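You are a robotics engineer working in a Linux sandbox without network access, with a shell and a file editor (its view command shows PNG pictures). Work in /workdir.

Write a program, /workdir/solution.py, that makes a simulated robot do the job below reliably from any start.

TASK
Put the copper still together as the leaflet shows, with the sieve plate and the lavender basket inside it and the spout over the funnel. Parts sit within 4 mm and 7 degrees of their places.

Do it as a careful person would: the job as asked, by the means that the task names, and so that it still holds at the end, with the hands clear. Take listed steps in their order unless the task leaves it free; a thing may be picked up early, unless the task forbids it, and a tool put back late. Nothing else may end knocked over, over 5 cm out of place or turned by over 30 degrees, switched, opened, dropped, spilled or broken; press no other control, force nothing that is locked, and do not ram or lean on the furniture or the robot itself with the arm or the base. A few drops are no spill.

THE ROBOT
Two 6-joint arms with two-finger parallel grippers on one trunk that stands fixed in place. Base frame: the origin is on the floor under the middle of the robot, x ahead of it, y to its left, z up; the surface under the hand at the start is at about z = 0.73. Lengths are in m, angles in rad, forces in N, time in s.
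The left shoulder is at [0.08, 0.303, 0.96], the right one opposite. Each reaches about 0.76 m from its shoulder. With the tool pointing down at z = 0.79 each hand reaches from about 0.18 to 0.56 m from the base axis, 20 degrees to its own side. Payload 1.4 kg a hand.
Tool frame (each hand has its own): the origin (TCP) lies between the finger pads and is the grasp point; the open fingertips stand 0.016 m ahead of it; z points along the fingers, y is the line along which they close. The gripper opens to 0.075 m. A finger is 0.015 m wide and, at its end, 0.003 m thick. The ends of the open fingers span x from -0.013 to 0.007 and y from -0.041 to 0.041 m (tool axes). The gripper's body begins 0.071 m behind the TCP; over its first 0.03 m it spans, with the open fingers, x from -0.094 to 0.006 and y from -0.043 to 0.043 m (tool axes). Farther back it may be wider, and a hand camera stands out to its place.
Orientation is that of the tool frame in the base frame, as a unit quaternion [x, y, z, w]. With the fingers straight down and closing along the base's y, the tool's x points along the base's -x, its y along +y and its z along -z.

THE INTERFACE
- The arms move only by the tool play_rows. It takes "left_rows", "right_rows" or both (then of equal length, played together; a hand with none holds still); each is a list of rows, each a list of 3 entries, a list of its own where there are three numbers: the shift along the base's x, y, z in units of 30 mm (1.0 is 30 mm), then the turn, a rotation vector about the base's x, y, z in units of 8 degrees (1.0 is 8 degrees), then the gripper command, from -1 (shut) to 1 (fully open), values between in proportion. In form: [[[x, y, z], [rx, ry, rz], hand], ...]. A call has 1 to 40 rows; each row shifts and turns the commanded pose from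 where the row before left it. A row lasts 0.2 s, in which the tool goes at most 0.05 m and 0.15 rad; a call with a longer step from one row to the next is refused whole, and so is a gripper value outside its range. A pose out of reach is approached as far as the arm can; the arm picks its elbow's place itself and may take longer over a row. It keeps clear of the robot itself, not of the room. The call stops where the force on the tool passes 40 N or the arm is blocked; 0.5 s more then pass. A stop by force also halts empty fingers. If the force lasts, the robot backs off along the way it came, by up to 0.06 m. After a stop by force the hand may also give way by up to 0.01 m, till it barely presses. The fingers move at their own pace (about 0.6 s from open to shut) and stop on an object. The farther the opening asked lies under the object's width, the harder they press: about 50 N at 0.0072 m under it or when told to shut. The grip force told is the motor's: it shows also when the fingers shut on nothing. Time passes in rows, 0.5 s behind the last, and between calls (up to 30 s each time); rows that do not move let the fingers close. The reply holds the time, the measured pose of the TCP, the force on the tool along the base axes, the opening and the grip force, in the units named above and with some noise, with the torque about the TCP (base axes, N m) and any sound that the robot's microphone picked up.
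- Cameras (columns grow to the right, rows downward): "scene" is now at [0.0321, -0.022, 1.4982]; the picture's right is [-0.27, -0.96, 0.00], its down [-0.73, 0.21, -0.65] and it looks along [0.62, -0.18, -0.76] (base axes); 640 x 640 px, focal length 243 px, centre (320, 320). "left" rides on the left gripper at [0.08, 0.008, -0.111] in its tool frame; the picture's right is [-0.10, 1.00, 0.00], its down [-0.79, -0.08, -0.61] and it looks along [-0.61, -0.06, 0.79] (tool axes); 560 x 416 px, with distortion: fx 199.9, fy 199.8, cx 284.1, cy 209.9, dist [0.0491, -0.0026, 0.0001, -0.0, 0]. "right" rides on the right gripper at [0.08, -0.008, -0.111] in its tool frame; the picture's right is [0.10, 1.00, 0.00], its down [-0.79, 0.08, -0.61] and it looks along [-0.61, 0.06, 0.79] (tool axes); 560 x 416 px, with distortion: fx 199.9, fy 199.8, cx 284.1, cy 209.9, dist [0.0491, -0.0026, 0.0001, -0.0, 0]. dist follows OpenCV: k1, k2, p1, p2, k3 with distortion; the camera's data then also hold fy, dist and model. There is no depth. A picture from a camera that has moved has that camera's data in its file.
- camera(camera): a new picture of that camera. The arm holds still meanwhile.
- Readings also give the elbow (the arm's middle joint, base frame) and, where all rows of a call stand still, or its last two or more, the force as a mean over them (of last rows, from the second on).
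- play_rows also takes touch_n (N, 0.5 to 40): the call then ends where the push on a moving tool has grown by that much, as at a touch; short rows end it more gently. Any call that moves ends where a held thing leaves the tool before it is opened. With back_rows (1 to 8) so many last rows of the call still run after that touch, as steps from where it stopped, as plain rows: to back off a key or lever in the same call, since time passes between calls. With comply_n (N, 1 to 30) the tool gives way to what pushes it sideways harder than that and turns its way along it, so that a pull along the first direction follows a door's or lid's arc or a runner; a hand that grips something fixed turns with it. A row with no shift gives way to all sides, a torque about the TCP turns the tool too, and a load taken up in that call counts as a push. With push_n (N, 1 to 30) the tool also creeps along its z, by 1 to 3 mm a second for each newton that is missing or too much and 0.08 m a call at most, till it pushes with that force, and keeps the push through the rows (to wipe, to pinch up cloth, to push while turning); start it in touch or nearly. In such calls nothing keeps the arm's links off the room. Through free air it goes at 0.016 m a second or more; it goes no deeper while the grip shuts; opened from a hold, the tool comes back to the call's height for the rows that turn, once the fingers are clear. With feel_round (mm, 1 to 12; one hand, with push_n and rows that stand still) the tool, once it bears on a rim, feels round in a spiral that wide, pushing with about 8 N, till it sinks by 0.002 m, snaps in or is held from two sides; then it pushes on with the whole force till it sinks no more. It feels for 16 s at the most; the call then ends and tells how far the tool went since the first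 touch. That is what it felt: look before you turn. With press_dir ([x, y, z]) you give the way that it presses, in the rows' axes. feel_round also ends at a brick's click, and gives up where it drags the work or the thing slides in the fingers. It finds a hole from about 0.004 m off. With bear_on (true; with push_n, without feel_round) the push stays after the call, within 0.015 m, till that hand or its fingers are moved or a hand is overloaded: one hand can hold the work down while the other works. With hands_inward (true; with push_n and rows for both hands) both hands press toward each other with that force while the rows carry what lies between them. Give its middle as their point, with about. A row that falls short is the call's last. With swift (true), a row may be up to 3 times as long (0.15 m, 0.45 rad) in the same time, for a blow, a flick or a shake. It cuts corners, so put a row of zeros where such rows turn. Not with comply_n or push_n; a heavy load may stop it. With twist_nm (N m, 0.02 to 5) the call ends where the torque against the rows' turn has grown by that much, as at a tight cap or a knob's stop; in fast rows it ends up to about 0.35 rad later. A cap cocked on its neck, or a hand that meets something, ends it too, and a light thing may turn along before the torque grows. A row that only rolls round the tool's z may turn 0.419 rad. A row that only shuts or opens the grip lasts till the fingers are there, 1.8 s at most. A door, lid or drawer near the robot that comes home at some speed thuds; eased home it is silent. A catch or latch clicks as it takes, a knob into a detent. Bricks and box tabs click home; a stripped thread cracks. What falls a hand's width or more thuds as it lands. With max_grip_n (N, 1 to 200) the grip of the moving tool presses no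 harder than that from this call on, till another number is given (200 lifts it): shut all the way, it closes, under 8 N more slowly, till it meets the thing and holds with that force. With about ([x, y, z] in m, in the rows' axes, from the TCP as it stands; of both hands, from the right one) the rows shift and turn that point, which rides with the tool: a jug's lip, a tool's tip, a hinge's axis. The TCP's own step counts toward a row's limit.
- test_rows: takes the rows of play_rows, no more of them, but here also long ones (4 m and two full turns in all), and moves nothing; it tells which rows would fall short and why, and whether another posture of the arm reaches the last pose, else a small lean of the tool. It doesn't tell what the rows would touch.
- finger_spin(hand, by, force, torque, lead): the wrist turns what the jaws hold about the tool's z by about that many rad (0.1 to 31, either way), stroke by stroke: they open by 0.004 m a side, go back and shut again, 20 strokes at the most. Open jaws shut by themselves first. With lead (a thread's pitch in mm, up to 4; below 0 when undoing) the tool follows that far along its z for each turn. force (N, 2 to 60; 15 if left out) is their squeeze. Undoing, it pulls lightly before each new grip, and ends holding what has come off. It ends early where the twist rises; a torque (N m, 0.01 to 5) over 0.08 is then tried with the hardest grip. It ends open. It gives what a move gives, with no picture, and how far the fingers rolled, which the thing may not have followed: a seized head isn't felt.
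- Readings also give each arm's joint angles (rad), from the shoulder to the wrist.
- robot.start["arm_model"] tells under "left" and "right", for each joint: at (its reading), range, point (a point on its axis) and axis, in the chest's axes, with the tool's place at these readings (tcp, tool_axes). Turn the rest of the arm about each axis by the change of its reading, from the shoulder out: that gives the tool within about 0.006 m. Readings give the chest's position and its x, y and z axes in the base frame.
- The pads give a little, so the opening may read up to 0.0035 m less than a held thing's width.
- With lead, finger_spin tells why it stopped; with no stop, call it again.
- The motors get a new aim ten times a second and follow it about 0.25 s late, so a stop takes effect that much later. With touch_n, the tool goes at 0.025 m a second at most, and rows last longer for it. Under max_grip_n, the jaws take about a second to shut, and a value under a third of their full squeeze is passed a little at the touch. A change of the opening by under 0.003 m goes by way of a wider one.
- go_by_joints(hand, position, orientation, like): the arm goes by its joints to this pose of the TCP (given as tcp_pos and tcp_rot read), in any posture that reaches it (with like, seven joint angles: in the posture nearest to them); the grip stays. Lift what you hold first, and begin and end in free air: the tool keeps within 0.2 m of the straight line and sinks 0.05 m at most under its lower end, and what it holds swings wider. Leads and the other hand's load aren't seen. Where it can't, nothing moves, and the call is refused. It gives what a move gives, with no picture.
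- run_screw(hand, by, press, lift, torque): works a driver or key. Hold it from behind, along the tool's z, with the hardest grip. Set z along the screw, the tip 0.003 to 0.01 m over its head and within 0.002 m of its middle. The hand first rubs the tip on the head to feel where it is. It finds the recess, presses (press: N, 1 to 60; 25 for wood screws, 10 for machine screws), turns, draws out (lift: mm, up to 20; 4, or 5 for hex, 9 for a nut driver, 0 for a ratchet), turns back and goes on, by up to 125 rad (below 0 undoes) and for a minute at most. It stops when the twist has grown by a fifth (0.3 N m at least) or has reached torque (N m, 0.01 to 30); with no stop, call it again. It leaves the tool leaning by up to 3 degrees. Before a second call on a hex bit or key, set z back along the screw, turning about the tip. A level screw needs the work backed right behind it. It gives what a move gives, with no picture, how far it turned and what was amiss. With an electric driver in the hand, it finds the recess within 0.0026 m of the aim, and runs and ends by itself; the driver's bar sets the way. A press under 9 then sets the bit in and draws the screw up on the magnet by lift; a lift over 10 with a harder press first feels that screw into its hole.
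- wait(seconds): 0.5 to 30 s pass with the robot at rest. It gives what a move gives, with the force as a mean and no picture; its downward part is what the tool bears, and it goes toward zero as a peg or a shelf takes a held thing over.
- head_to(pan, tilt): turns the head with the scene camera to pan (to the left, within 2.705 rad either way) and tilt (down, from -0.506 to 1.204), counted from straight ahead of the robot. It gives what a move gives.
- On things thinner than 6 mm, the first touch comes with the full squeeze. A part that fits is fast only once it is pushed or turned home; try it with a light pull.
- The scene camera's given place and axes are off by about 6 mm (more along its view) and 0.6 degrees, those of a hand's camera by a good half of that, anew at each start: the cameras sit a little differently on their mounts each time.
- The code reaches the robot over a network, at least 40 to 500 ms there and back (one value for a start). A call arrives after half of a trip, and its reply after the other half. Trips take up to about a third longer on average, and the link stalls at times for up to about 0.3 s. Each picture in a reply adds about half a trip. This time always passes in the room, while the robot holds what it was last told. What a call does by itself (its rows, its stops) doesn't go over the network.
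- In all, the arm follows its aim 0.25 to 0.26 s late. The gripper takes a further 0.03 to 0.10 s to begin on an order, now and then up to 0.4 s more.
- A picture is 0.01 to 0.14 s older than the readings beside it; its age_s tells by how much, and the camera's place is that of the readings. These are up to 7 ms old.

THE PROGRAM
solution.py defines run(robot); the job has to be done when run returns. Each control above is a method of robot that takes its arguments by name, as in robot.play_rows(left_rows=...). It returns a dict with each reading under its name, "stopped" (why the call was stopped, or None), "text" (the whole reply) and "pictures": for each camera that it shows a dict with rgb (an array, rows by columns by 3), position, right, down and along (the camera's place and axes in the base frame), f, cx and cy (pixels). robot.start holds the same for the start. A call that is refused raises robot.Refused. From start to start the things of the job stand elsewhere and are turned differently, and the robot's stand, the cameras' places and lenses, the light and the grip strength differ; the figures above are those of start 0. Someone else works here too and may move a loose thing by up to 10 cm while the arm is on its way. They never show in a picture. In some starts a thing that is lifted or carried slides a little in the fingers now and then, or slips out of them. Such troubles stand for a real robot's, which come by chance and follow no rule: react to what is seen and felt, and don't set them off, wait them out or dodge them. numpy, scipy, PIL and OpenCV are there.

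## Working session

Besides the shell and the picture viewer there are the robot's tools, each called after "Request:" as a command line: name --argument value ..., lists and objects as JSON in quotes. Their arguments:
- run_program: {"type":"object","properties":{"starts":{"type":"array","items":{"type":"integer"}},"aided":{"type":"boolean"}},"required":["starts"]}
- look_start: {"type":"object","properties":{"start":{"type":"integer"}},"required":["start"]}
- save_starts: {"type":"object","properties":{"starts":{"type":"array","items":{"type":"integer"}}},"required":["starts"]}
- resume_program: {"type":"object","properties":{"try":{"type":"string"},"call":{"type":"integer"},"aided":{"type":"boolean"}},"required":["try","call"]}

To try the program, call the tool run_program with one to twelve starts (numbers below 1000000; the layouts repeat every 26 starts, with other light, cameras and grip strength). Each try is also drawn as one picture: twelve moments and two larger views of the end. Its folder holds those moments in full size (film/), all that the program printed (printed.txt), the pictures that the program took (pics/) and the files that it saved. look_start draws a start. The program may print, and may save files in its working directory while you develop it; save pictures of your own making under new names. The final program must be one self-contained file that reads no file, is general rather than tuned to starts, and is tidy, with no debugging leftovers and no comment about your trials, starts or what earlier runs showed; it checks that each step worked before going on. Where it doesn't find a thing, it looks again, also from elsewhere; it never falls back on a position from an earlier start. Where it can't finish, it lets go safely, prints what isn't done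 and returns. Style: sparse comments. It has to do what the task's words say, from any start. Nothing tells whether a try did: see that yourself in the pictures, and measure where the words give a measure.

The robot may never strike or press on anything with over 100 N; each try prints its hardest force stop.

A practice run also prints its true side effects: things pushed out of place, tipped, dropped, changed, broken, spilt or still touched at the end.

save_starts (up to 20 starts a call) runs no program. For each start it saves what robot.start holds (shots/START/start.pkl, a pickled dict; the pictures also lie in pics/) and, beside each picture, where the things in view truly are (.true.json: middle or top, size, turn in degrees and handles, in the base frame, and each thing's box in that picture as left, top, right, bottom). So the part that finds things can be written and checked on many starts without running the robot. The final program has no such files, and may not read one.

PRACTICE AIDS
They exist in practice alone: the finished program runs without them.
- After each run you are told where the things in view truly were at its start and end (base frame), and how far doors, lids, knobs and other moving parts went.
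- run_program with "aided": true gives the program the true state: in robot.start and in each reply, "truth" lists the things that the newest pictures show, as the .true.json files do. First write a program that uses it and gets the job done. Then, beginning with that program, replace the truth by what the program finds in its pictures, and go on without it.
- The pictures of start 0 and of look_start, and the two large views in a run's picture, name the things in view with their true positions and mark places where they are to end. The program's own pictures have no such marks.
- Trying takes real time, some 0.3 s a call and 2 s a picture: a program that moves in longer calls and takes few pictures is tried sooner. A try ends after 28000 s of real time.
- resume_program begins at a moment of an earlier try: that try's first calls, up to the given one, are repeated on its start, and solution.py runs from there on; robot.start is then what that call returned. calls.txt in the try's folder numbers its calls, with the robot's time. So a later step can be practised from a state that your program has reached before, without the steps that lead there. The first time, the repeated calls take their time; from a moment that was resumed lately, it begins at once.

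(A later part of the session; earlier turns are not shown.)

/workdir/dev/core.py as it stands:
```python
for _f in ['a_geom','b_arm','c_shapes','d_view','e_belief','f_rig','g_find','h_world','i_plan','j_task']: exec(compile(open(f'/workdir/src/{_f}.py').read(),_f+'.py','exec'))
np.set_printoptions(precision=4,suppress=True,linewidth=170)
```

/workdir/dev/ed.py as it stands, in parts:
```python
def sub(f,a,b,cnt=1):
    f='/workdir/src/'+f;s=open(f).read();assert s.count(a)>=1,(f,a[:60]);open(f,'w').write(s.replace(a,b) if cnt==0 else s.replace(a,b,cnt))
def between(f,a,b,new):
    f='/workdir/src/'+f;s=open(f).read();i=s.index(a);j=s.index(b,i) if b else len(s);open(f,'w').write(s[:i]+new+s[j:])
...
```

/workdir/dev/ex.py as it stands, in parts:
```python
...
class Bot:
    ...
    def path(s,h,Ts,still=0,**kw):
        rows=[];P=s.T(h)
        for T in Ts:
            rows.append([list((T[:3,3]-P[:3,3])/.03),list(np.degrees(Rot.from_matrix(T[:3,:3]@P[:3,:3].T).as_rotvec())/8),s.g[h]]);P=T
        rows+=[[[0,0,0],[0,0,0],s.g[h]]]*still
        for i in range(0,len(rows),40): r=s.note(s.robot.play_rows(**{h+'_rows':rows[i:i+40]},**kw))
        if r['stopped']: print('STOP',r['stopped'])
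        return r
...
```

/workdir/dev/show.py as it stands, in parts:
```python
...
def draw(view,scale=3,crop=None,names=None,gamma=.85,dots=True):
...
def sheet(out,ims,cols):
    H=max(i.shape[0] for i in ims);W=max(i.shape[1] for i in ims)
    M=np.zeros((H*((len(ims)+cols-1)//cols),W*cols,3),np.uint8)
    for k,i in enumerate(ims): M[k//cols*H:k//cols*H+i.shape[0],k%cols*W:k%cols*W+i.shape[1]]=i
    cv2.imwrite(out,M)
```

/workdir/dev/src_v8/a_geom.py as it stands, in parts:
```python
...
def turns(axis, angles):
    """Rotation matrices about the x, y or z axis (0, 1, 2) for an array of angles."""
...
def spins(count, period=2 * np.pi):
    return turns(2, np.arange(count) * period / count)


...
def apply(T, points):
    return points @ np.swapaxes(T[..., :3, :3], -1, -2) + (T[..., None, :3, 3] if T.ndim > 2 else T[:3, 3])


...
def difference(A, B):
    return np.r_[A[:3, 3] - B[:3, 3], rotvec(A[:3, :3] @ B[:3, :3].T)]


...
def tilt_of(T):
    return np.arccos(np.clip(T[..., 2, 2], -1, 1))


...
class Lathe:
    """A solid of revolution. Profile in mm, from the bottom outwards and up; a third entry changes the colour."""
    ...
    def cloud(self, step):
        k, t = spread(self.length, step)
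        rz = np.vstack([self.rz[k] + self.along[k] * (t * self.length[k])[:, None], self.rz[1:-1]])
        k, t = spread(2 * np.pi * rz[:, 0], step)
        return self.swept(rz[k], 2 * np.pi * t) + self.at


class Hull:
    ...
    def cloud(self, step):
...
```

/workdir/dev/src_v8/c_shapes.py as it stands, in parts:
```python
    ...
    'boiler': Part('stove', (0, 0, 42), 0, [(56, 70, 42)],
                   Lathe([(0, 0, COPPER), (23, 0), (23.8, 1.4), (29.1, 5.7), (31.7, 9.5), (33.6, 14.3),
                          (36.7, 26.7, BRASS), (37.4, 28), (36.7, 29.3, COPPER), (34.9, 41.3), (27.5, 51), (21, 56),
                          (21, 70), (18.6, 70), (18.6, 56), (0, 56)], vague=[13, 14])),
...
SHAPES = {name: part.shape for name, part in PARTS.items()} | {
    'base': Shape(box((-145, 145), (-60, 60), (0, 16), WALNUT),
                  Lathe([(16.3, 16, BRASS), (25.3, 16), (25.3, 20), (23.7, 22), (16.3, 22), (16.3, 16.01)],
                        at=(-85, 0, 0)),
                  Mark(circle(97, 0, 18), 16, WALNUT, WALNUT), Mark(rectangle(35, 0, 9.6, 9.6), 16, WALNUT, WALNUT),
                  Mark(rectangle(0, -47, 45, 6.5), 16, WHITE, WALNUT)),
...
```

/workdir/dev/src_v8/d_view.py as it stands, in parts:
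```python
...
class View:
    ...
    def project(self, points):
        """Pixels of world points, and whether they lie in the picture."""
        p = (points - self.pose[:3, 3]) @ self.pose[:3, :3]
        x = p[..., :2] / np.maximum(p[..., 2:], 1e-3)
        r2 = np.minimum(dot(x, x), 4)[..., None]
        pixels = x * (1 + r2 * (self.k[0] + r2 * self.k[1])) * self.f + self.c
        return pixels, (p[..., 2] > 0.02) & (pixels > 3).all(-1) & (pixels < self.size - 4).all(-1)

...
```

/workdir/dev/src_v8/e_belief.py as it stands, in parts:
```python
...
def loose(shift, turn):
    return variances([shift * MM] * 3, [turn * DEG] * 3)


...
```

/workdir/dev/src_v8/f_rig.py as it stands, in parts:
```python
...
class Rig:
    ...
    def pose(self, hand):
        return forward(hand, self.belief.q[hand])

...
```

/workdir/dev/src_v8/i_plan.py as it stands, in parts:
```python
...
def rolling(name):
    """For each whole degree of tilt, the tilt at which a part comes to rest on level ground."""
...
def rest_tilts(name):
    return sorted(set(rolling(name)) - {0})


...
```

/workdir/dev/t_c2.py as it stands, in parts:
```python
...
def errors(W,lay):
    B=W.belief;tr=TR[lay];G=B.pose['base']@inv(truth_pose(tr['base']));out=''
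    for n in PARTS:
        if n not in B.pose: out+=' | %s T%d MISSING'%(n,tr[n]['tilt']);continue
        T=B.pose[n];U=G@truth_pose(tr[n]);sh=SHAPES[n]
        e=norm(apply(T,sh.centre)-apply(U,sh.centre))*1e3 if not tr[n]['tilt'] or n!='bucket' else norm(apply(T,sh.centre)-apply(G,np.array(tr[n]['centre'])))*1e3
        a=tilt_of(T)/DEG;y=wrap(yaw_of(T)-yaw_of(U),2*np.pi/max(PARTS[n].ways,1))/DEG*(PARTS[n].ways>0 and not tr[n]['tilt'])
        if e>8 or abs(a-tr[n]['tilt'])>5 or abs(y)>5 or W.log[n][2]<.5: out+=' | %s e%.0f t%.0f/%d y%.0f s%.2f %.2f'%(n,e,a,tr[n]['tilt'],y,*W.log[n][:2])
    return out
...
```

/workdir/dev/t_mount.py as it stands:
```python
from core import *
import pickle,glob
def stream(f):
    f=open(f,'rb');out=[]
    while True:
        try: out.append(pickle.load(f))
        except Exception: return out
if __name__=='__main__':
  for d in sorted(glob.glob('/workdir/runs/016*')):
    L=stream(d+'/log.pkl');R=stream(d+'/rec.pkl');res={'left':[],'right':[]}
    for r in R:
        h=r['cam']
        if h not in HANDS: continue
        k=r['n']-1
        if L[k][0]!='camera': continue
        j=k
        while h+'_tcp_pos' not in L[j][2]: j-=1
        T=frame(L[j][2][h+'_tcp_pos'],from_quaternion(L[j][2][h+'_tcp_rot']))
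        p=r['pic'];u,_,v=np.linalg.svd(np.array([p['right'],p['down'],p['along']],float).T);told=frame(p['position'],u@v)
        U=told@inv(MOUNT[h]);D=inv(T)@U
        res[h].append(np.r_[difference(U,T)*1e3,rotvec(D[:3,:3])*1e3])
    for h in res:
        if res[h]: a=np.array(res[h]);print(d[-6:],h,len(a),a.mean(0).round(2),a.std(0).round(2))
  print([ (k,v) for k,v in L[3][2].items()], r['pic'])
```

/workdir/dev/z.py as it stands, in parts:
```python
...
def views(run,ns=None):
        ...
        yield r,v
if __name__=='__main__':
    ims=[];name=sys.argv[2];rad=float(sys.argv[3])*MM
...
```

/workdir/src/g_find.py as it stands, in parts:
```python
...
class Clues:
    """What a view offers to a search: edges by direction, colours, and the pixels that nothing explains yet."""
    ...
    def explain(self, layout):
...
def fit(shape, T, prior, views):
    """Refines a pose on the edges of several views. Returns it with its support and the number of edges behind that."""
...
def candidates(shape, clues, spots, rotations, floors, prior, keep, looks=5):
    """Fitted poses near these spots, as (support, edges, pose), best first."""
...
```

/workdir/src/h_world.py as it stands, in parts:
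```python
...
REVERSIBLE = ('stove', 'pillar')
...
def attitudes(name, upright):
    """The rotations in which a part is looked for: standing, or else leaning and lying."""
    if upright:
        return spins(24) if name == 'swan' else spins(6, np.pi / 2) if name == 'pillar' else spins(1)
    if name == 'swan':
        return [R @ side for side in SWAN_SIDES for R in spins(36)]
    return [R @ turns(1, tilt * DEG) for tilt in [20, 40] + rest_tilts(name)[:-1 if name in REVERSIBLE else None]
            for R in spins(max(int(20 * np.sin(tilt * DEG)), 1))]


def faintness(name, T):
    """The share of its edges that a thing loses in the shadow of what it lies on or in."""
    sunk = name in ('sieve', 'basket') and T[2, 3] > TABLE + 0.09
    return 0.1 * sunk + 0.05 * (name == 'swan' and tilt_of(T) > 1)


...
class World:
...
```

```bash
cd /workdir/dev; awk '$1>=380 && $1<=440' ../runs/029_start64/notes.txt | cut -c1-170 | head -50; awk '$1>=95 && $1<=235' ../runs/029_start61/notes.txt | grep -i "burner\|SETBACK" | cut -c1-150 | head -50
```

```text
397 boiler   found {'boiler': [0.47, 0.47, 0.44]}
399 column   inspect   F-0 1 -0 w75 | colu 0.71/167 boil 0.47/178 | true -54 19 -9 t0 b-t -12.0 0.6 -6.0 t0.8
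401 column   inspect   F-1 1 1 w75 | colu 0.73/170 boil 0.47/191 | true -54 19 -9 t0 b-t -13.2 3.3 -2.7 t0.5
401 column   fault -  
401 boiler   plan left c8.0 lean 14 70 True
403 boiler   inspect   F-1 -0 1 w60 | boil 0.53/179 | abs t94 b-t 14.2 -5.1 0.4 t84.8
405 boiler   inspect   F2 -1 1 w60 | boil 0.47/202 | abs t94 b-t 14.6 -5.4 1.2 t84.9
407 boiler   inspect   F0 0 -1 w60 | boil 0.52/183 stov 0.70/54 | abs t94 b-t 14.6 -5.2 1.0 t85.1
407 boiler   fault 127.90
409 boiler   hover     e3.0 2.1 57.2 r0.8 F-2 -0 0 w60 | boil 0.53/198 stov 0.61/81 | abs t94 b-t 14.6 -5.2 1.0 t85.1
414 boiler   at grasp  e-0.1 -0.2 7.0 r0.2 F1 -0 2 w60 | boil 0.57/255 stov 0.63/36 | abs t94 b-t 14.5 -5.1 1.0 t85.2
417 boiler   shut 0.0 of 42.0 e-0.9 -0.0 -2.9 r0.4
418 base     SETBACK the boiler was not properly in the fingers
421 boiler   inspect   F1 -1 -0 w59 | boil 0.52/178 | abs t94 b-t 14.4 -5.2 0.5 t85.1
423 boiler   inspect   F-0 1 -0 w59 | boil 0.47/202 | abs t94 b-t 14.5 -5.4 1.2 t85.0
425 boiler   inspect   F0 -1 0 w59 | boil 0.51/182 stov 0.72/53 | abs t94 b-t 14.5 -5.2 1.0 t85.3
425 boiler   fault 127.91
425 boiler   plan left c8.3 lean 5 80 True
427 boiler   inspect   F-0 1 -0 w59 | boil 0.55/203 stov 0.68/47 | abs t94 b-t 15.3 -5.4 2.3 t82.6
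429 boiler   inspect   F1 0 0 w59 | boil 0.46/206 stov 0.67/65 | abs t94 b-t 15.2 -5.1 1.9 t84.3
429 boiler   fault 127.72
431 boiler   hover     e1.6 1.5 58.2 r7.6 F-0 0 0 w59 | boil 0.56/208 stov 0.66/76 | abs t94 b-t 14.9 -5.2 1.6 t84.6
436 boiler   at grasp  e-0.2 -0.6 6.3 r1.8 F-0 0 0 w59 | boil 0.56/268 stov 0.67/75 | abs t94 b-t 14.7 -5.2 1.4 t84.6
105 burner   plan left c22.1 lean 14 30 relay t90
108 burner   inspect   F-1 0 0 w48 | burn 0.65/47 base 0.73/74 | abs t131 b-t -4.0 -6.7 2.7 t132.2
110 burner   inspect   F1 2 0 w48 | burn 0.66/46 | abs t131 b-t -3.0 -6.3 0.6 t134.4
110 burner   fault 112.04
113 burner   hover     e-0.2 -2.1 46.8 r0.7 F0 -0 0 w48 | burn 0.38/64 | abs t131 b-t -1.4 -4.4 0.4 t134.9
118 burner   at grasp  e0.9 2.3 7.7 r0.5 F-0 0 0 w48 | burn 0.34/72 | abs t131 b-t -2.5 -6.4 -0.2 t135.2
118 base     SETBACK the burner is not where it was
121 burner   inspect   F-1 -1 -1 w48 | burn 0.68/44 base 0.73/75 | abs t131 b-t -2.9 -6.8 0.5 t133.9
123 burner   inspect   F1 -0 1 w48 | burn 0.67/44 | abs t131 b-t -2.7 -6.4 0.5 t135.0
123 burner   fault 112.03
123 burner   plan left c22.6 lean 16 30 relay t90
125 burner   inspect   F1 -1 -0 w48 | burn 0.67/46 base 0.73/75 | abs t131 b-t -2.8 -6.7 0.8 t135.1
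127 burner   inspect   F-0 0 -1 w48 | burn 0.65/43 | abs t131 b-t -2.7 -6.4 0.7 t136.9
127 burner   fault 112.03
130 burner   hover     e1.4 -0.7 45.8 r1.5 F1 -0 1 w48 | burn 0.36/66 | abs t131 b-t -2.1 -6.9 1.1 t137.3
136 burner   at grasp  e-0.2 0.3 6.9 r3.0 F1 0 0 w48 | burn 0.32/74 | abs t131 b-t -2.4 -7.0 0.7 t136.6
136 base     SETBACK the burner is not where it was
139 burner   inspect   F-1 -1 -0 w48 | burn 0.63/46 base 0.72/74 | abs t131 b-t -2.7 -7.1 1.1 t135.7
141 burner   inspect   F0 -0 -0 w48 | burn 0.65/45 | abs t131 b-t -2.6 -6.7 1.2 t137.7
141 burner   fault 111.95
141 burner   plan left c24.2 lean 23 30 relay t90
143 burner   inspect   F0 -0 0 w48 | burn 0.56/46 | abs t131 b-t -2.3 -6.5 1.4 t140.2
145 burner   inspect   F-1 -1 0 w48 | burn 0.45/47 base 0.58/75 | abs t131 b-t -3.3 -7.9 3.3 t138.8
145 burner   fault 111.59
148 burner   hover     e1.8 1.2 51.6 r2.3 F0 1 0 w48 | burn 0.32/62 | abs t131 b-t -4.0 -8.1 3.2 t139.3
154 burner   at grasp  e0.6 -0.2 5.8 r0.7 F-0 -1 1 w48 | burn 0.17/76 | abs t131 b-t -5.0 -7.6 3.5 t139.4
154 base     SETBACK the burner is not where it was
157 burner   inspect   F-0 0 1 w48 | burn 0.57/47 | abs t131 b-t -3.1 -8.5 3.1 t142.4
159 burner   inspect   F-0 -1 0 w48 | burn 0.44/46 base 0.57/75 | abs t131 b-t -2.8 -8.1 2.6 t142.2
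159 burner   fault 111.56
159 burner   plan left c24.0 lean 24 30 relay t90
161 burner   inspect   F0 1 0 w48 | burn 0.57/47 | abs t131 b-t -2.8 -8.0 2.1 t146.4
163 burner   inspect   F-1 -1 0 w48 | burn 0.41/42 base 0.58/42 | abs t131 b-t -2.7 -7.9 1.9 t144.4
165 burner   inspect   F0 1 -1 w48 | burn 0.60/36 | abs t131 b-t -2.5 -7.8 1.6 t144.6
165 burner   fault 111.68
168 burner   hover     e1.7 -2.2 44.4 r1.2 F0 -0 -0 w48 | burn 0.28/63 | abs t131 b-t -4.4 -8.4 1.4 t144.6
174 burner   at grasp  e-1.6 1.5 5.6 r0.8 F0 1 -0 w48 | burn 0.13/74 | abs t131 b-t -4.8 -9.2 1.4 t144.8
174 base     SETBACK the burner is not where it was
177 burner   inspect   F0 1 -1 w48 | burn 0.62/47 | abs t131 b-t -2.6 -8.7 2.1 t147.9
179 burner   inspect   F1 -1 0 w48 | burn 0.41/39 base 0.57/44 | abs t131 b-t -2.2 -8.5 1.6 t148.2
179 burner   fault 111.50
179 burner   plan left c24.7 lean 31 30 relay t90
181 burner   inspect   F0 -0 0 w48 | burn 0.62/45 | abs t131 b-t -1.9 -8.7 1.5 t149.3
183 burner   inspect   F-1 -0 -0 w48 | burn 0.43/42 base 0.56/80 | abs t131 b-t -1.6 -8.2 0.8 t149.2
183 burner   fault 111.58
186 burner   hover     e-0.4 0.2 48.2 r2.9 F-0 1 0 w48 | burn 0.42/59 | abs t131 b-t -2.8 -8.3 1.4 t146.7
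192 burner   at grasp  e1.1 0.7 4.4 r4.2 F0 1 0 w48 | burn 0.41/77 | abs t131 b-t -3.0 -8.8 2.7 t146.7
194 burner   shut 30.9 of 30.0 e0.1 0.8 0.0 r3.0
196 burner   slide? 0.44 -> 0.51 [ -0.9   0.2  -4.1  27.9 -21.5  -7.2] F-0 -0 -1 w29
197 burner   lifted    F-0 -0 -1 w29 | burn 0.73/48 | abs t134 b-t 1.0 -1.5 -2.6 t168.9
```

```bash
cd /workdir/dev; cat > t_c7.py <<'E'
"""second opinion on tilted parts from the views of one inspection"""
from z import *
def groups(run):
    g=[]
    for r,v in views(run):
        if g and not (r['tag']=='inspect' and r['name']==g[-1][0]['name'] and r['n']-g[-1][0]['n']<=3 and len(g)<3):
            yield g;g=[]
        if r['tag'] in('inspect','left') and r['name'] in PARTS and r['name'] in r['things']: g.append((r,v))
    if g: yield g
def err(name,T,r):
    t=r['truth'].get(name)
    if not t: return 'e? t%.0f'%(tilt_of(T)/DEG)
    P=apply(T,SHAPES[name].cloud);c=apply(T,SHAPES[name].centre)
    ref=[n for n in r['things'] if n in r['truth'] and n in PARTS and n!=name and n not in('bucket','swan') and n not in r['holder']]
    g=np.median([apply(r['things'][n],SHAPES[n].centre)-r['truth'][n]['centre'] for n in ref],0) if ref else 0
    return 'e%.0f t%.0f/%d'%(norm(c-g-t['centre'])*1e3,tilt_of(T)/DEG,t['tilt'])
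def world(r):
    W=World()
    for n,T in r['things'].items():
        if n not in r['holder']: W.belief.put(n,T,loose(1,1))
    return W
if __name__=='__main__':
  for run in sys.argv[1:]:
    last=None
    for g in groups(run):
        r=g[-1][0];name=r['name'];T=r['things'][name]
        if tilt_of(T)<15*DEG or len(g)<2: continue
        if last and last[0]==name and norm(difference(T,last[1])*[1,1,1,.02,.02,.02])<.004: continue
        last=name,T
        W=world(r);clues=[Clues(v) for _,v in g];W.explain(clues,[name]);sh=TUB if name=='bucket' else SHAPES[name];t=time.time()
        _,s0,w0=fit(sh,T,loose(3,12),[c.view for c in clues])
        f=candidates(sh,clues,[apply(T,sh.centre)[:2]],[*attitudes(name,True),*attitudes(name,False)],functools.partial(W.floors,name),loose(3,12),10)
        f=[x for x in f if x[2][:3,2]@T[:3,2]<np.cos(12*DEG) or norm(apply(x[2]-T,sh.centre))>.005]
        print(run,r['n'],name,'%.0fs'%(time.time()-t),'now %.2f/%d'%(s0,w0),err(name,T,r),'| rivals',*['[%.2f/%d %s a%.0f]'%(s,w,err(name,U,r),np.arccos(U[:3,2]@T[:3,2])/DEG) for s,w,U in f[:2]],'<<<<' if f and f[0][0]>s0-.02 else '',flush=True)
E
export OMP_NUM_THREADS=1 OPENBLAS_NUM_THREADS=1
L=$(ls ../runs/*/rec.pkl | cut -d/ -f3 | grep -E "^02[2-9]"); A=$(echo "$L" | awk 'NR%2'); B=$(echo "$L" | awk 'NR%2==0')
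(timeout 550 python t_c7.py $A > /tmp/c2a.txt 2>&1 &  timeout 550 python t_c7.py $B > /tmp/c2b.txt 2>&1; wait); cat /tmp/c2a.txt /tmp/c2b.txt | cut -c1-170
```

```text
022_start0 320 sieve 1s now 0.67/139 e2 t40/41 | rivals [0.45/139 e9 t19/41 a25] [0.42/143 e6 t17/41 a27] 
022_start14 392 coil 1s now 0.59/220 e5 t90/90 | rivals [0.26/223 e31 t87/90 a84] [0.25/259 e23 t24/90 a111] 
022_start14 419 coil 1s now 0.61/227 e2 t90/90 | rivals [0.35/229 e24 t92/90 a97] [0.29/226 e20 t93/90 a85] 
022_start17 460 basket 1s now 0.56/152 e7 t116/116 | rivals [0.35/152 e12 t120/116 a71] [0.34/146 e15 t172/116 a57] 
022_start17 489 basket 1s now 0.49/263 e4 t94/90 | rivals [0.35/229 e6 t129/90 a38] [0.35/232 e4 t105/90 a16] 
024_start10 538 swan 8s now 0.55/355 e7 t114/114 | rivals [0.43/366 e8 t103/114 a54] [0.42/198 e12 t95/114 a68] 
024_start18 111 burner 1s now 0.56/140 e2 t18/17 | rivals [0.47/127 e8 t124/17 a106] [0.47/123 e10 t124/17 a119] 
024_start18 257 bucket 1s now 0.64/292 e2 t27/27 | rivals [0.33/218 e11 t173/27 a160] [0.25/332 e16 t21/27 a29] 
024_start22 35 flask 1s now 0.69/133 e2 t90/90 | rivals [0.50/122 e20 t99/90 a170] [0.39/133 e9 t38/90 a52] 
024_start22 65 flask 1s now 0.76/210 e1 t90/90 | rivals [0.41/223 e18 t95/90 a176] [0.38/207 e9 t41/90 a48] 
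024_start22 505 basket 1s now 0.72/197 e1 t27/27 | rivals [0.53/198 e2 t14/27 a16] [0.40/212 e8 t2/27 a28] 
024_start22 528 basket 1s now 0.61/153 e1 t117/117 | rivals [0.40/135 e19 t117/117 a125] [0.39/146 e9 t94/117 a23] 
025_start2 157 flask 1s now 0.76/141 e0 t92/91 | rivals [0.46/128 e2 t39/91 a53] [0.36/125 e4 t37/91 a59] 
025_start2 187 flask 0s now 0.70/130 e1 t89/89 | rivals [0.47/117 e3 t49/89 a40] [0.38/125 e3 t48/89 a44] 
025_start2 221 flask 1s now 0.75/219 e1 t90/90 | rivals [0.46/202 e3 t48/90 a42] [0.36/228 e13 t178/90 a92] 
025_start2 474 pillar 1s now 0.75/187 e1 t89/90 | rivals [0.75/188 e1 t90/90 a179] [0.75/193 e1 t90/90 a179] <<<<
025_start2 503 pillar 1s now 0.74/222 e1 t91/90 | rivals [0.74/222 e1 t90/90 a179] [0.36/375 e28 t43/90 a134] <<<<
025_start25 260 bucket 1s now 0.65/181 e3 t90/90 | rivals [0.56/244 e24 t88/90 a178] [0.56/244 e24 t88/90 a178] 
025_start25 289 bucket 1s now 0.63/364 e1 t89/90 | rivals [0.55/396 e22 t89/90 a177] [0.51/410 e23 t90/90 a179] 
025_start25 584 helmet 1s now 0.64/171 e1 t122/124 | rivals [0.34/201 e15 t130/124 a107] [0.34/202 e15 t130/124 a107] 
025_start25 676 swan 5s now 0.47/428 e2 t78/78 | rivals [0.27/451 e15 t100/78 a77] [0.25/453 e5 t84/78 a45] 
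025_start25 705 swan 6s now 0.54/521 e4 t100/97 | rivals [0.54/521 e2 t100/97 a1] [0.33/519 e13 t90/97 a68] <<<<
025_start25 861 thermometer 1s now 0.54/105 e3 t89/90 | rivals [0.44/132 e6 t67/90 a29] [0.44/132 e6 t67/90 a29] 
025_start5 291 bucket 1s now 0.67/225 e0 t89/90 | rivals [0.67/172 e22 t90/90 a179] [0.67/174 e22 t90/90 a179] <<<<
025_start5 420 coil 1s now 0.62/242 e2 t38/38 | rivals [0.31/250 e21 t2/38 a39] [0.31/272 e18 t23/38 a17] 
025_start5 551 column 1s now 0.63/340 e4 t90/90 | rivals [0.39/348 e6 t100/90 a163] [0.38/406 e3 t86/90 a172] 
026_start10 732 swan 5s now 0.59/339 e6 t101/100 | rivals [0.40/296 e6 t93/100 a54] [0.37/283 e12 t97/100 a42] 
026_start10 761 swan 4s now 0.64/447 e4 t99/97 | rivals [0.40/452 e5 t101/97 a9] [0.38/440 e4 t104/97 a55] 
026_start10 807 swan 5s now 0.14/380 e31 t97/97 | rivals [0.44/162 e9 t99/97 a27] [0.37/112 e15 t99/97 a24] <<<<
026_start10 819 swan 6s now 0.45/473 e2 t94/97 | rivals [0.59/526 e7 t96/97 a4] [0.39/514 e12 t105/97 a58] <<<<
026_start10 825 swan 6s now 0.53/505 e6 t93/97 | rivals [0.34/525 e25 t93/97 a73] [0.34/520 e11 t94/97 a55] 
026_start10 829 swan 5s now 0.59/360 e7 t97/97 | rivals [0.37/352 e13 t93/97 a53] [0.37/355 e10 t95/97 a61] 
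026_start10 876 swan 6s now 0.57/353 e5 t76/75 | rivals [0.43/365 e12 t91/75 a17] [0.39/361 e15 t93/75 a61] 
026_start6 61 flask 1s now 0.73/135 e5 t51/51 | rivals [0.58/119 e6 t38/51 a14] [0.53/142 e4 t63/51 a13] 
026_start6 147 pillar 1s now 0.74/136 e4 t90/90 | rivals [0.74/136 e4 t90/90 a180] [0.36/176 e14 t98/90 a161] <<<<
026_start6 178 pillar 1s now 0.76/208 e9 t88/90 | rivals [0.76/208 e9 t90/90 a178] [0.35/281 e31 t45/90 a133] <<<<
026_start6 812 swan 3s now 0.03/390 e126 t94/75 | rivals [0.10/489 e138 t98/75 a32] [0.10/445 e125 t3/75 a93] <<<<
026_start6 824 swan 6s now 0.56/504 e7 t81/75 | rivals [0.49/492 e9 t88/75 a6] [0.42/514 e6 t86/75 a9] 
026_start6 857 swan 4s now 0.35/105 e11 t107/97 | rivals [0.60/472 e3 t97/97 a11] [0.34/466 e16 t98/97 a71] <<<<
026_start6 863 swan 4s now 0.56/441 e7 t98/97 | rivals [0.58/488 e3 t97/97 a2] [0.29/394 e4 t104/97 a51] <<<<
026_start6 875 swan 4s now 0.56/558 e2 t98/97 | rivals [0.31/454 e15 t84/97 a26] [0.31/571 e17 t101/97 a64] 
026_start6 910 swan 4s now 0.58/537 e3 t98/97 | rivals [0.33/541 e18 t96/97 a67] [0.30/408 e8 t99/97 a51] 
027_start28 286 coil 1s now 0.66/238 e2 t26/26 | rivals [0.37/229 e6 t16/26 a20] [0.36/216 e6 t1/26 a25] 
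027_start43 522 basket 1s now 0.52/143 e1 t116/116 | rivals [0.38/142 e6 t175/116 a70] [0.37/156 e4 t102/116 a15] 
027_start43 553 basket 1s now 0.59/276 e1 t89/90 | rivals [0.43/256 e22 t89/90 a178] [0.43/258 e22 t89/90 a178] 
029_start59 218 funnel 1s now 0.65/128 e1 t59/60 | rivals [0.54/131 e3 t43/60 a16] [0.49/131 e4 t47/60 a15] 
029_start59 499 column 1s now 0.58/455 e1 t90/90 | rivals [0.46/440 e7 t89/90 a179] [0.46/447 e7 t90/90 a180] 
029_start61 110 burner 1s now 0.52/117 e7 t134/131 | rivals [0.71/120 e1 t134/131 a69] [0.71/120 e1 t134/131 a68] <<<<
029_start61 161 burner 1s now 0.44/177 e9 t146/131 | rivals [0.69/180 e1 t131/131 a69] [0.68/175 e1 t132/131 a69] <<<<
029_start61 214 burner 1s now 0.44/193 e4 t136/180 | rivals [0.71/205 e0 t179/180 a44] [0.61/202 e3 t165/180 a58] <<<<
029_start61 251 burner 1s now 0.64/191 e1 t132/132 | rivals [0.52/194 e8 t119/132 a88] [0.49/196 e7 t125/132 a78] 
029_start61 282 burner 1s now 0.59/180 e2 t92/90 | rivals [0.50/183 e13 t94/90 a173] [0.50/183 e13 t95/90 a172] 
029_start61 317 burner 1s now 0.56/207 e2 t92/90 | rivals [0.51/190 e13 t94/90 a174] [0.46/198 e12 t135/90 a115] 
029_start61 565 sieve 1s now 0.67/138 e0 t42/42 | rivals [0.42/138 e6 t12/42 a31] [0.41/135 e5 t115/42 a97] 
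029_start65 35 flask 1s now 0.71/134 e1 t90/90 | rivals [0.54/102 e18 t92/90 a178] [0.53/103 e18 t92/90 a177] 
029_start65 63 flask 1s now 0.72/216 e1 t87/90 | rivals [0.45/191 e4 t36/90 a52] [0.43/207 e18 t84/90 a171] 
029_start65 149 pillar 1s now 0.68/161 e2 t90/90 | rivals [0.66/161 e1 t89/90 a179] [0.37/189 e1 t89/90 a175] 
029_start65 382 bucket 1s now 0.66/194 e2 t90/90 | rivals [0.57/262 e21 t88/90 a178] [0.56/261 e21 t88/90 a178] 
029_start65 411 bucket 2s now 0.65/411 e1 t90/90 | rivals [0.57/436 e22 t88/90 a178] [0.32/433 e23 t91/90 a171] 
029_start65 972 swan 2s now 0.56/317 e0 t89/92 | rivals [0.37/303 e3 t86/92 a53] [0.36/314 e11 t88/92 a70] 
029_start65 1003 swan 6s now 0.55/383 e5 t94/97 | rivals [0.58/471 e1 t96/97 a3] [0.44/416 e8 t96/97 a55] <<<<
029_start65 1037 swan 7s now 0.59/607 e1 t97/97 | rivals [0.36/587 e10 t98/97 a13] [0.36/593 e21 t99/97 a76] 
029_start67 35 flask 1s now 0.67/130 e3 t91/90 | rivals [0.48/125 e22 t91/90 a177] [0.43/118 e20 t84/90 a175] 
029_start67 64 flask 1s now 0.76/203 e3 t90/90 | rivals [0.41/200 e7 t42/90 a47] [0.38/195 e9 t20/90 a69] 
029_start67 172 funnel 1s now 0.69/162 e2 t59/60 | rivals [0.52/161 e5 t48/60 a24] [0.50/165 e6 t43/60 a35] 
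029_start69 408 basket 1s now 0.55/149 e2 t116/116 | rivals [0.33/149 e22 t105/116 a130] [0.31/142 e21 t119/116 a96] 
029_start69 436 basket 1s now 0.58/279 e3 t94/90 | rivals [0.41/196 e23 t91/90 a175] [0.39/230 e19 t103/90 a163] 
022_start10 587 column 1s now 0.50/333 e1 t90/90 | rivals [0.33/340 e8 t89/90 a178] [0.30/283 e4 t98/90 a168] 
022_start12 191 stove 1s now 0.68/268 e3 t18/16 | rivals [0.43/179 e3 t90/16 a89] [0.41/254 e3 t90/16 a91] 
022_start12 227 bucket 1s now 0.62/187 e4 t89/90 | rivals [0.50/293 e24 t90/90 a178] [0.49/159 e21 t86/90 a8] 
022_start12 256 bucket 2s now 0.66/420 e2 t89/90 | rivals [0.56/453 e24 t89/90 a178] [0.50/451 e24 t89/90 a178] 
022_start15 35 flask 0s now 0.69/141 e2 t90/90 | rivals [0.48/132 e20 t96/90 a173] [0.47/133 e18 t99/90 a168] 
022_start15 68 flask 1s now 0.58/209 e1 t90/90 | rivals [0.35/203 e13 t14/90 a100] [0.33/190 e10 t19/90 a72] 
022_start15 175 funnel 1s now 0.70/165 e2 t59/60 | rivals [0.55/158 e7 t52/60 a16] [0.50/170 e5 t40/60 a30] 
024_start19 35 flask 1s now 0.57/120 e7 t90/90 | rivals [0.48/96 e6 t41/90 a50] [0.44/102 e7 t14/90 a81] 
024_start19 60 flask 0s now 0.63/162 e1 t90/90 | rivals [0.36/147 e19 t84/90 a174] [0.35/155 e8 t21/90 a71] 
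024_start19 143 burner 1s now 0.55/113 e2 t90/90 | rivals [0.39/115 e7 t79/90 a67] [0.38/129 e9 t33/90 a99] 
024_start19 174 burner 1s now 0.58/207 e1 t91/90 | rivals [0.54/195 e12 t96/90 a174] [0.53/194 e12 t95/90 a174] 
024_start23 35 flask 0s now 0.67/135 e9 t90/90 | rivals [0.49/138 e16 t98/90 a170] [0.49/139 e16 t98/90 a170] 
024_start23 65 flask 1s now 0.76/215 e1 t89/90 | rivals [0.44/221 e20 t89/90 a178] [0.39/203 e7 t38/90 a51] 
025_start24 591 helmet 1s now 0.59/294 e9 t120/123 | rivals [0.44/293 e18 t116/123 a97] [0.44/275 e8 t53/123 a111] 
025_start24 615 helmet 1s now 0.60/282 e11 t120/123 | rivals [0.56/289 e13 t125/123 a12] [0.44/261 e8 t50/123 a110] 
025_start4 106 flask 1s now 0.50/190 e9 t91/90 | rivals [0.37/144 e10 t80/90 a21] [0.33/158 e12 t47/90 a87] 
025_start4 137 flask 1s now 0.74/214 e2 t89/90 | rivals [0.43/223 e20 t89/90 a178] [0.38/203 e11 t13/90 a76] 
025_start4 185 flask 1s now 0.74/134 e3 t91/90 | rivals [0.45/133 e18 t95/90 a173] [0.45/133 e18 t95/90 a173] 
025_start4 214 flask 1s now 0.74/205 e4 t89/90 | rivals [0.40/215 e23 t89/90 a178] [0.39/204 e8 t37/90 a52] 
025_start6 61 flask 1s now 0.74/134 e5 t57/57 | rivals [0.51/135 e5 t85/57 a34] [0.51/137 e5 t80/57 a27] 
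025_start6 696 swan 10s now 0.21/182 e37 t95/114 | rivals [0.47/413 e10 t103/114 a72] [0.39/480 e10 t107/114 a75] <<<<
025_start6 729 swan 4s now 0.42/471 e9 t114/114 | rivals [0.50/508 e5 t108/114 a6] [0.38/490 e8 t104/114 a11] <<<<
025_start6 760 swan 3s now 0.61/369 e6 t114/114 | rivals [0.39/334 e13 t98/114 a62] [0.37/284 e28 t91/114 a80] 
025_start6 793 swan 6s now 0.33/459 e6 t90/96 | rivals [0.37/477 e5 t101/96 a14] [0.32/479 e13 t101/96 a52] <<<<
025_start6 826 swan 6s now 0.35/476 e2 t86/96 | rivals [0.42/483 e4 t96/96 a12] [0.34/497 e13 t101/96 a26] <<<<
026_start2 82 coil 2s now 0.22/324 e14 t38/26 | rivals [0.62/292 e2 t26/26 a56] [0.46/291 e4 t33/26 a61] <<<<
026_start2 427 coil 1s now 0.64/226 e1 t26/26 | rivals [0.34/229 e6 t17/26 a18] [0.33/220 e11 t38/26 a12] 
026_start2 679 swan 4s now 0.61/291 e0 t95/97 | rivals [0.39/275 e17 t95/97 a71] [0.39/290 e4 t91/97 a53] 
026_start2 747 swan 6s now 0.61/495 e3 t99/97 | rivals [0.35/466 e33 t93/97 a88] [0.34/533 e19 t98/97 a69] 
026_start2 822 swan 4s now 0.62/601 e1 t90/90 | rivals [0.36/594 e3 t94/90 a52] [0.35/581 e14 t98/90 a70] 
026_start2 859 swan 6s now 0.64/571 e3 t100/97 | rivals [0.39/551 e11 t95/97 a15] [0.36/584 e4 t93/97 a52] 
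026_start7 118 flask 1s now 0.72/131 e5 t91/90 | rivals [0.44/129 e23 t94/90 a175] [0.37/128 e15 t42/90 a113] 
026_start7 1070 swan 8s now 0.64/413 e4 t113/114 | rivals [0.46/200 e13 t100/114 a58] [0.46/266 e11 t105/114 a11] 
027_start29 35 flask 1s now 0.72/139 e3 t91/90 | rivals [0.52/106 e19 t91/90 a178] [0.51/105 e19 t90/90 a179] 
027_start29 68 flask 1s now 0.72/217 e1 t90/90 | rivals [0.45/208 e19 t86/90 a176] [0.37/203 e15 t33/90 a123] 
027_start29 181 burner 1s now 0.39/199 e7 t20/90 | rivals [0.61/172 e1 t91/90 a97] [0.41/207 e9 t16/90 a34] <<<<
027_start29 191 burner 1s now 0.58/116 e1 t89/90 | rivals [0.47/107 e2 t83/90 a13] [0.44/111 e8 t126/90 a74] 
027_start29 220 burner 1s now 0.59/202 e1 t93/90 | rivals [0.41/218 e8 t5/90 a90] [0.40/228 e8 t13/90 a89] 
027_start29 252 burner 1s now 0.18/185 e12 t91/90 | rivals [0.61/190 e0 t91/90 a10] [0.60/197 e0 t91/90 a9] <<<<
027_start29 263 burner 1s now 0.56/124 e1 t90/90 | rivals [0.50/123 e12 t93/90 a177] [0.48/112 e7 t143/90 a70] 
027_start29 447 coil 1s now 0.62/261 e2 t21/21 | rivals [0.40/254 e15 t2/21 a22] [0.37/267 e7 t33/21 a12] 
027_start41 35 flask 1s now 0.72/132 e2 t91/90 | rivals [0.47/126 e21 t90/90 a178] [0.47/127 e21 t90/90 a178] 
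027_start41 64 flask 1s now 0.74/222 e2 t92/90 | rivals [0.48/208 e3 t48/90 a44] [0.38/213 e17 t95/90 a173] 
027_start41 96 flask 1s now 0.73/206 e1 t90/90 | rivals [0.38/215 e18 t95/90 a175] [0.37/196 e11 t32/90 a58] 
027_start41 237 funnel 1s now 0.65/166 e2 t59/60 | rivals [0.49/167 e4 t39/60 a28] [0.47/168 e4 t48/60 a27] 
027_start45 35 flask 1s now 0.69/105 e1 t90/90 | rivals [0.42/109 e19 t91/90 a177] [0.42/104 e18 t90/90 a180] 
027_start45 65 flask 1s now 0.67/235 e1 t89/90 | rivals [0.40/229 e21 t88/90 a177] [0.34/220 e13 t13/90 a78] 
027_start45 148 burner 0s now 0.57/120 e1 t90/90 | rivals [0.42/115 e6 t137/90 a62] [0.40/117 e8 t96/90 a105] 
027_start45 179 burner 1s now 0.59/203 e1 t90/90 | rivals [0.51/192 e12 t95/90 a175] [0.49/191 e12 t94/90 a175] 
027_start45 535 column 1s now 0.61/252 e1 t90/90 | rivals [0.40/273 e2 t95/90 a172] [0.38/253 e2 t93/90 a176] 
027_start45 565 column 1s now 0.19/393 e29 t88/90 | rivals [0.41/372 e6 t88/90 a1] [0.30/364 e7 t91/90 a178] <<<<
027_start45 575 column 1s now 0.69/258 e1 t90/90 | rivals [0.40/283 e2 t94/90 a175] [0.36/267 e2 t94/90 a176] 
029_start60 58 funnel 1s now 0.17/48 e480 t42/0 | rivals [0.40/49 e487 t44/0 a6] [0.28/39 e480 t57/0 a18] <<<<
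029_start64 198 stove 1s now 0.67/283 e2 t16/16 | rivals [0.41/186 e5 t89/16 a89] [0.40/252 e5 t90/16 a94] 
029_start64 255 bucket 1s now 0.61/203 e2 t89/90 | rivals [0.48/312 e20 t89/90 a178] [0.43/316 e20 t91/90 a178] 
029_start64 284 bucket 1s now 0.70/334 e1 t90/90 | rivals [0.54/456 e21 t89/90 a179] [0.26/475 e17 t89/90 a167] 
029_start64 407 boiler 2s now 0.49/566 e17 t85/94 | rivals [0.32/568 e4 t110/94 a165] [0.30/619 e7 t45/94 a127] 
029_start64 429 boiler 1s now 0.48/411 e17 t84/94 | rivals [0.34/390 e3 t110/94 a166] [0.31/400 e3 t77/94 a152] 
029_start64 451 boiler 2s now 0.50/591 e16 t85/94 | rivals [0.34/604 e3 t110/94 a165] [0.30/588 e4 t106/94 a161] 
029_start64 477 boiler 1s now 0.49/412 e17 t85/93 | rivals [0.34/393 e3 t111/93 a164] [0.30/418 e2 t77/93 a162] 
029_start64 494 boiler 2s now 0.52/608 e17 t83/93 | rivals [0.35/604 e4 t113/93 a164] [0.30/559 e10 t2/93 a83] 
029_start64 559 boiler 1s now 0.49/411 e17 t85/93 | rivals [0.33/416 e3 t113/93 a162] [0.31/398 e3 t68/93 a153] 
029_start64 576 boiler 2s now 0.51/610 e17 t83/93 | rivals [0.35/607 e3 t113/93 a164] [0.31/555 e10 t2/93 a82] 
029_start66 148 pillar 1s now 0.71/148 e1 t91/90 | rivals [0.72/148 e1 t90/90 a179] [0.45/177 e23 t35/90 a55] <<<<
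029_start66 399 coil 1s now 0.62/210 e1 t90/90 | rivals [0.26/254 e27 t6/90 a87] [0.25/270 e25 t20/90 a74] 
029_start66 431 coil 1s now 0.46/321 e1 t90/90 | rivals [0.22/314 e22 t98/90 a170] [0.20/313 e9 t93/90 a17] 
029_start70 107 burner 0s now 0.62/136 e1 t17/17 | rivals [0.46/118 e10 t129/17 a113] [0.37/127 e3 t25/17 a37] 
029_start70 248 bucket 1s now 0.64/282 e4 t27/27 | rivals [0.44/272 e36 t26/27 a3] [0.33/295 e30 t20/27 a13] 
```

```bash
cd /workdir/dev; python - <<'E'
from core import *
for n in PARTS:
    r=rolling(n);print(n,[(t,np.flatnonzero(r==t)[[0,-1]].tolist()) for t in sorted(set(r))])
sh=SHAPES['boiler'];print(sh.cloud.mean(0))
h=((sh.cloud.mean(0) - np.vstack(sh.hulls)) @ turns(1, np.arange(181) * DEG)[:, 2].T).max(0);print((h[::5]*1e3).round(1))
E
python z.py 029_start64 boiler 60 403 405 409 414
```

```text
flask [(np.int64(0), [0, 38]), (np.int64(90), [39, 163]), (np.int64(180), [164, 180])]
pillar [(np.int64(0), [0, 12]), (np.int64(90), [13, 167]), (np.int64(180), [168, 180])]
burner [(np.int64(0), [0, 52]), (np.int64(90), [53, 109]), (np.int64(133), [110, 172]), (np.int64(180), [173, 180])]
funnel [(np.int64(0), [0, 11]), (np.int64(59), [12, 120]), (np.int64(180), [121, 180])]
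stove [(np.int64(0), [0, 48]), (np.int64(90), [49, 128]), (np.int64(180), [129, 180])]
bucket [(np.int64(0), [0, 46]), (np.int64(90), [47, 140]), (np.int64(180), [141, 180])]
boiler [(np.int64(0), [0, 34]), (np.int64(75), [35, 81]), (np.int64(116), [82, 149]), (np.int64(180), [150, 180])]
coil [(np.int64(0), [0, 45]), (np.int64(91), [46, 170]), (np.int64(180), [171, 180])]
sieve [(np.int64(0), [0, 62]), (np.int64(115), [63, 164]), (np.int64(180), [165, 180])]
column [(np.int64(0), [0, 32]), (np.int64(89), [33, 140]), (np.int64(180), [141, 180])]
basket [(np.int64(0), [0, 57]), (np.int64(90), [58, 102]), (np.int64(118), [103, 168]), (np.int64(180), [169, 180])]
helmet [(np.int64(0), [0, 35]), (np.int64(55), [36, 64]), (np.int64(71), [65, 81]), (np.int64(122), [82, 163]), (np.int64(180), [164, 180])]
swan [(np.int64(0), [0, 47]), (np.int64(154), [48, 180])]
thermometer [(np.int64(0), [0, 6]), (np.int64(64), [7, 80]), (np.int64(90), [81, 121]), (np.int64(180), [122, 180])]
[0.     0.     0.0337]
[33.7 35.6 37.2 38.5 39.6 40.3 40.7 40.8 40.6 40.4 40.3 39.9 39.5 38.9 38.2 37.6 37.8 37.7 37.4 36.7 35.8 35.6 35.3 34.8 36.3 38.  39.4 40.4 41.2 41.7 41.9 41.7 41.2
 40.4 39.3 37.9 36.3]
```

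View /workdir/pics/a.png

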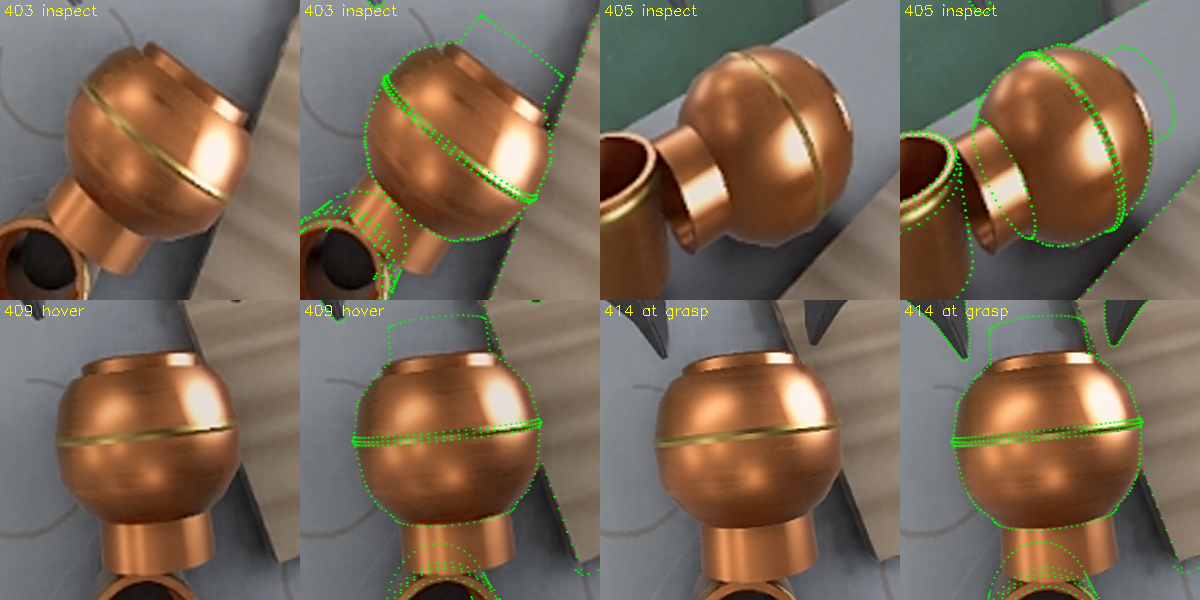

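```bash
cd /workdir/dev; python - <<'E'
from ed import *
sub('c_shapes.py',"""Lathe([(0, 0, COPPER), (23, 0), (23.8, 1.4), (29.1, 5.7), (31.7, 9.5), (33.6, 14.3),
                          (36.7, 26.7, BRASS),""","""Lathe([(0, 0, COPPER), (23.5, 0), (23.5, 5.5), (28.7, 5.7), (31.7, 9.5), (33.6, 14.3),
                          (36.7, 26.7, BRASS),""")
between(W,"    return [R @ turns(1, tilt * DEG) for tilt in [20, 40]","def faintness",'''    rests = rest_tilts(name)
    tilts = rests + [tilt for tilt in range(20, 161, 20) if min(abs(tilt - rest) for rest in rests) > 12]
    return [R @ turns(1, tilt * DEG) for tilt in tilts if tilt < 95 or name not in REVERSIBLE
            for R in spins(max(int(20 * np.sin(tilt * DEG)), 1))]


''')
E
cat > /tmp/t.py <<'E'
import sys;sys.path.insert(0,'/workdir/dev')
from t_c7 import *
g=list(views('029_start64',[403,405,407,409,414,431,436]));r=g[0][0];name='boiler';sh=SHAPES[name];T=r['things'][name]
W=world(r);clues=[Clues(v) for _,v in g[:3]];W.explain(clues,[name])
f=candidates(sh,clues,[apply(T,sh.centre)[:2]],[*attitudes(name,True),*attitudes(name,False)],functools.partial(W.floors,name),loose(3,12),10)
print(*['[%.2f/%d %s a%.0f]'%(s,w,err(name,U,r),np.arccos(U[:3,2]@T[:3,2])/DEG) for s,w,U in f])
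U=[x for x in f if x[2][:3,2]@T[:3,2]<0][0][2];ims=[]
for r,v in g[:6]:
    U1,s,w=fit(sh,U,loose(2,4),[v]);v.blockers=[(name,sh,U1)];c=apply(U1,sh.centre);p=v.project(c)[0];k=.055*v.f[0]/((c-v.pose[:3,3])@v.pose[:3,2]);print(s)
    ims.append(draw(v,450/(2*k),(p[0]-k,p[1]-k,p[0]+k+1,p[1]+k+1),dots=1)[:450,:450].copy())
sheet('/workdir/pics/a.png',ims,3)
E
python /tmp/t.py
```

```text
[0.58/605 e2 t94/94 a179] [0.49/606 e2 t95/94 a178] [0.33/606 e3 t83/94 a168] [0.31/631 e4 t101/94 a165] [0.31/615 e4 t110/94 a165] [0.29/608 e3 t82/94 a162] [0.29/638 e6 t58/94 a139] [0.28/664 e5 t114/94 a153] [0.27/654 e5 t59/94 a143] [0.25/559 e11 t18/94 a95]
0.602449684398393
0.6185929922919005
0.6034847843868646
0.6742689112519066
0.7014696948301339
0.6574706568920471
```

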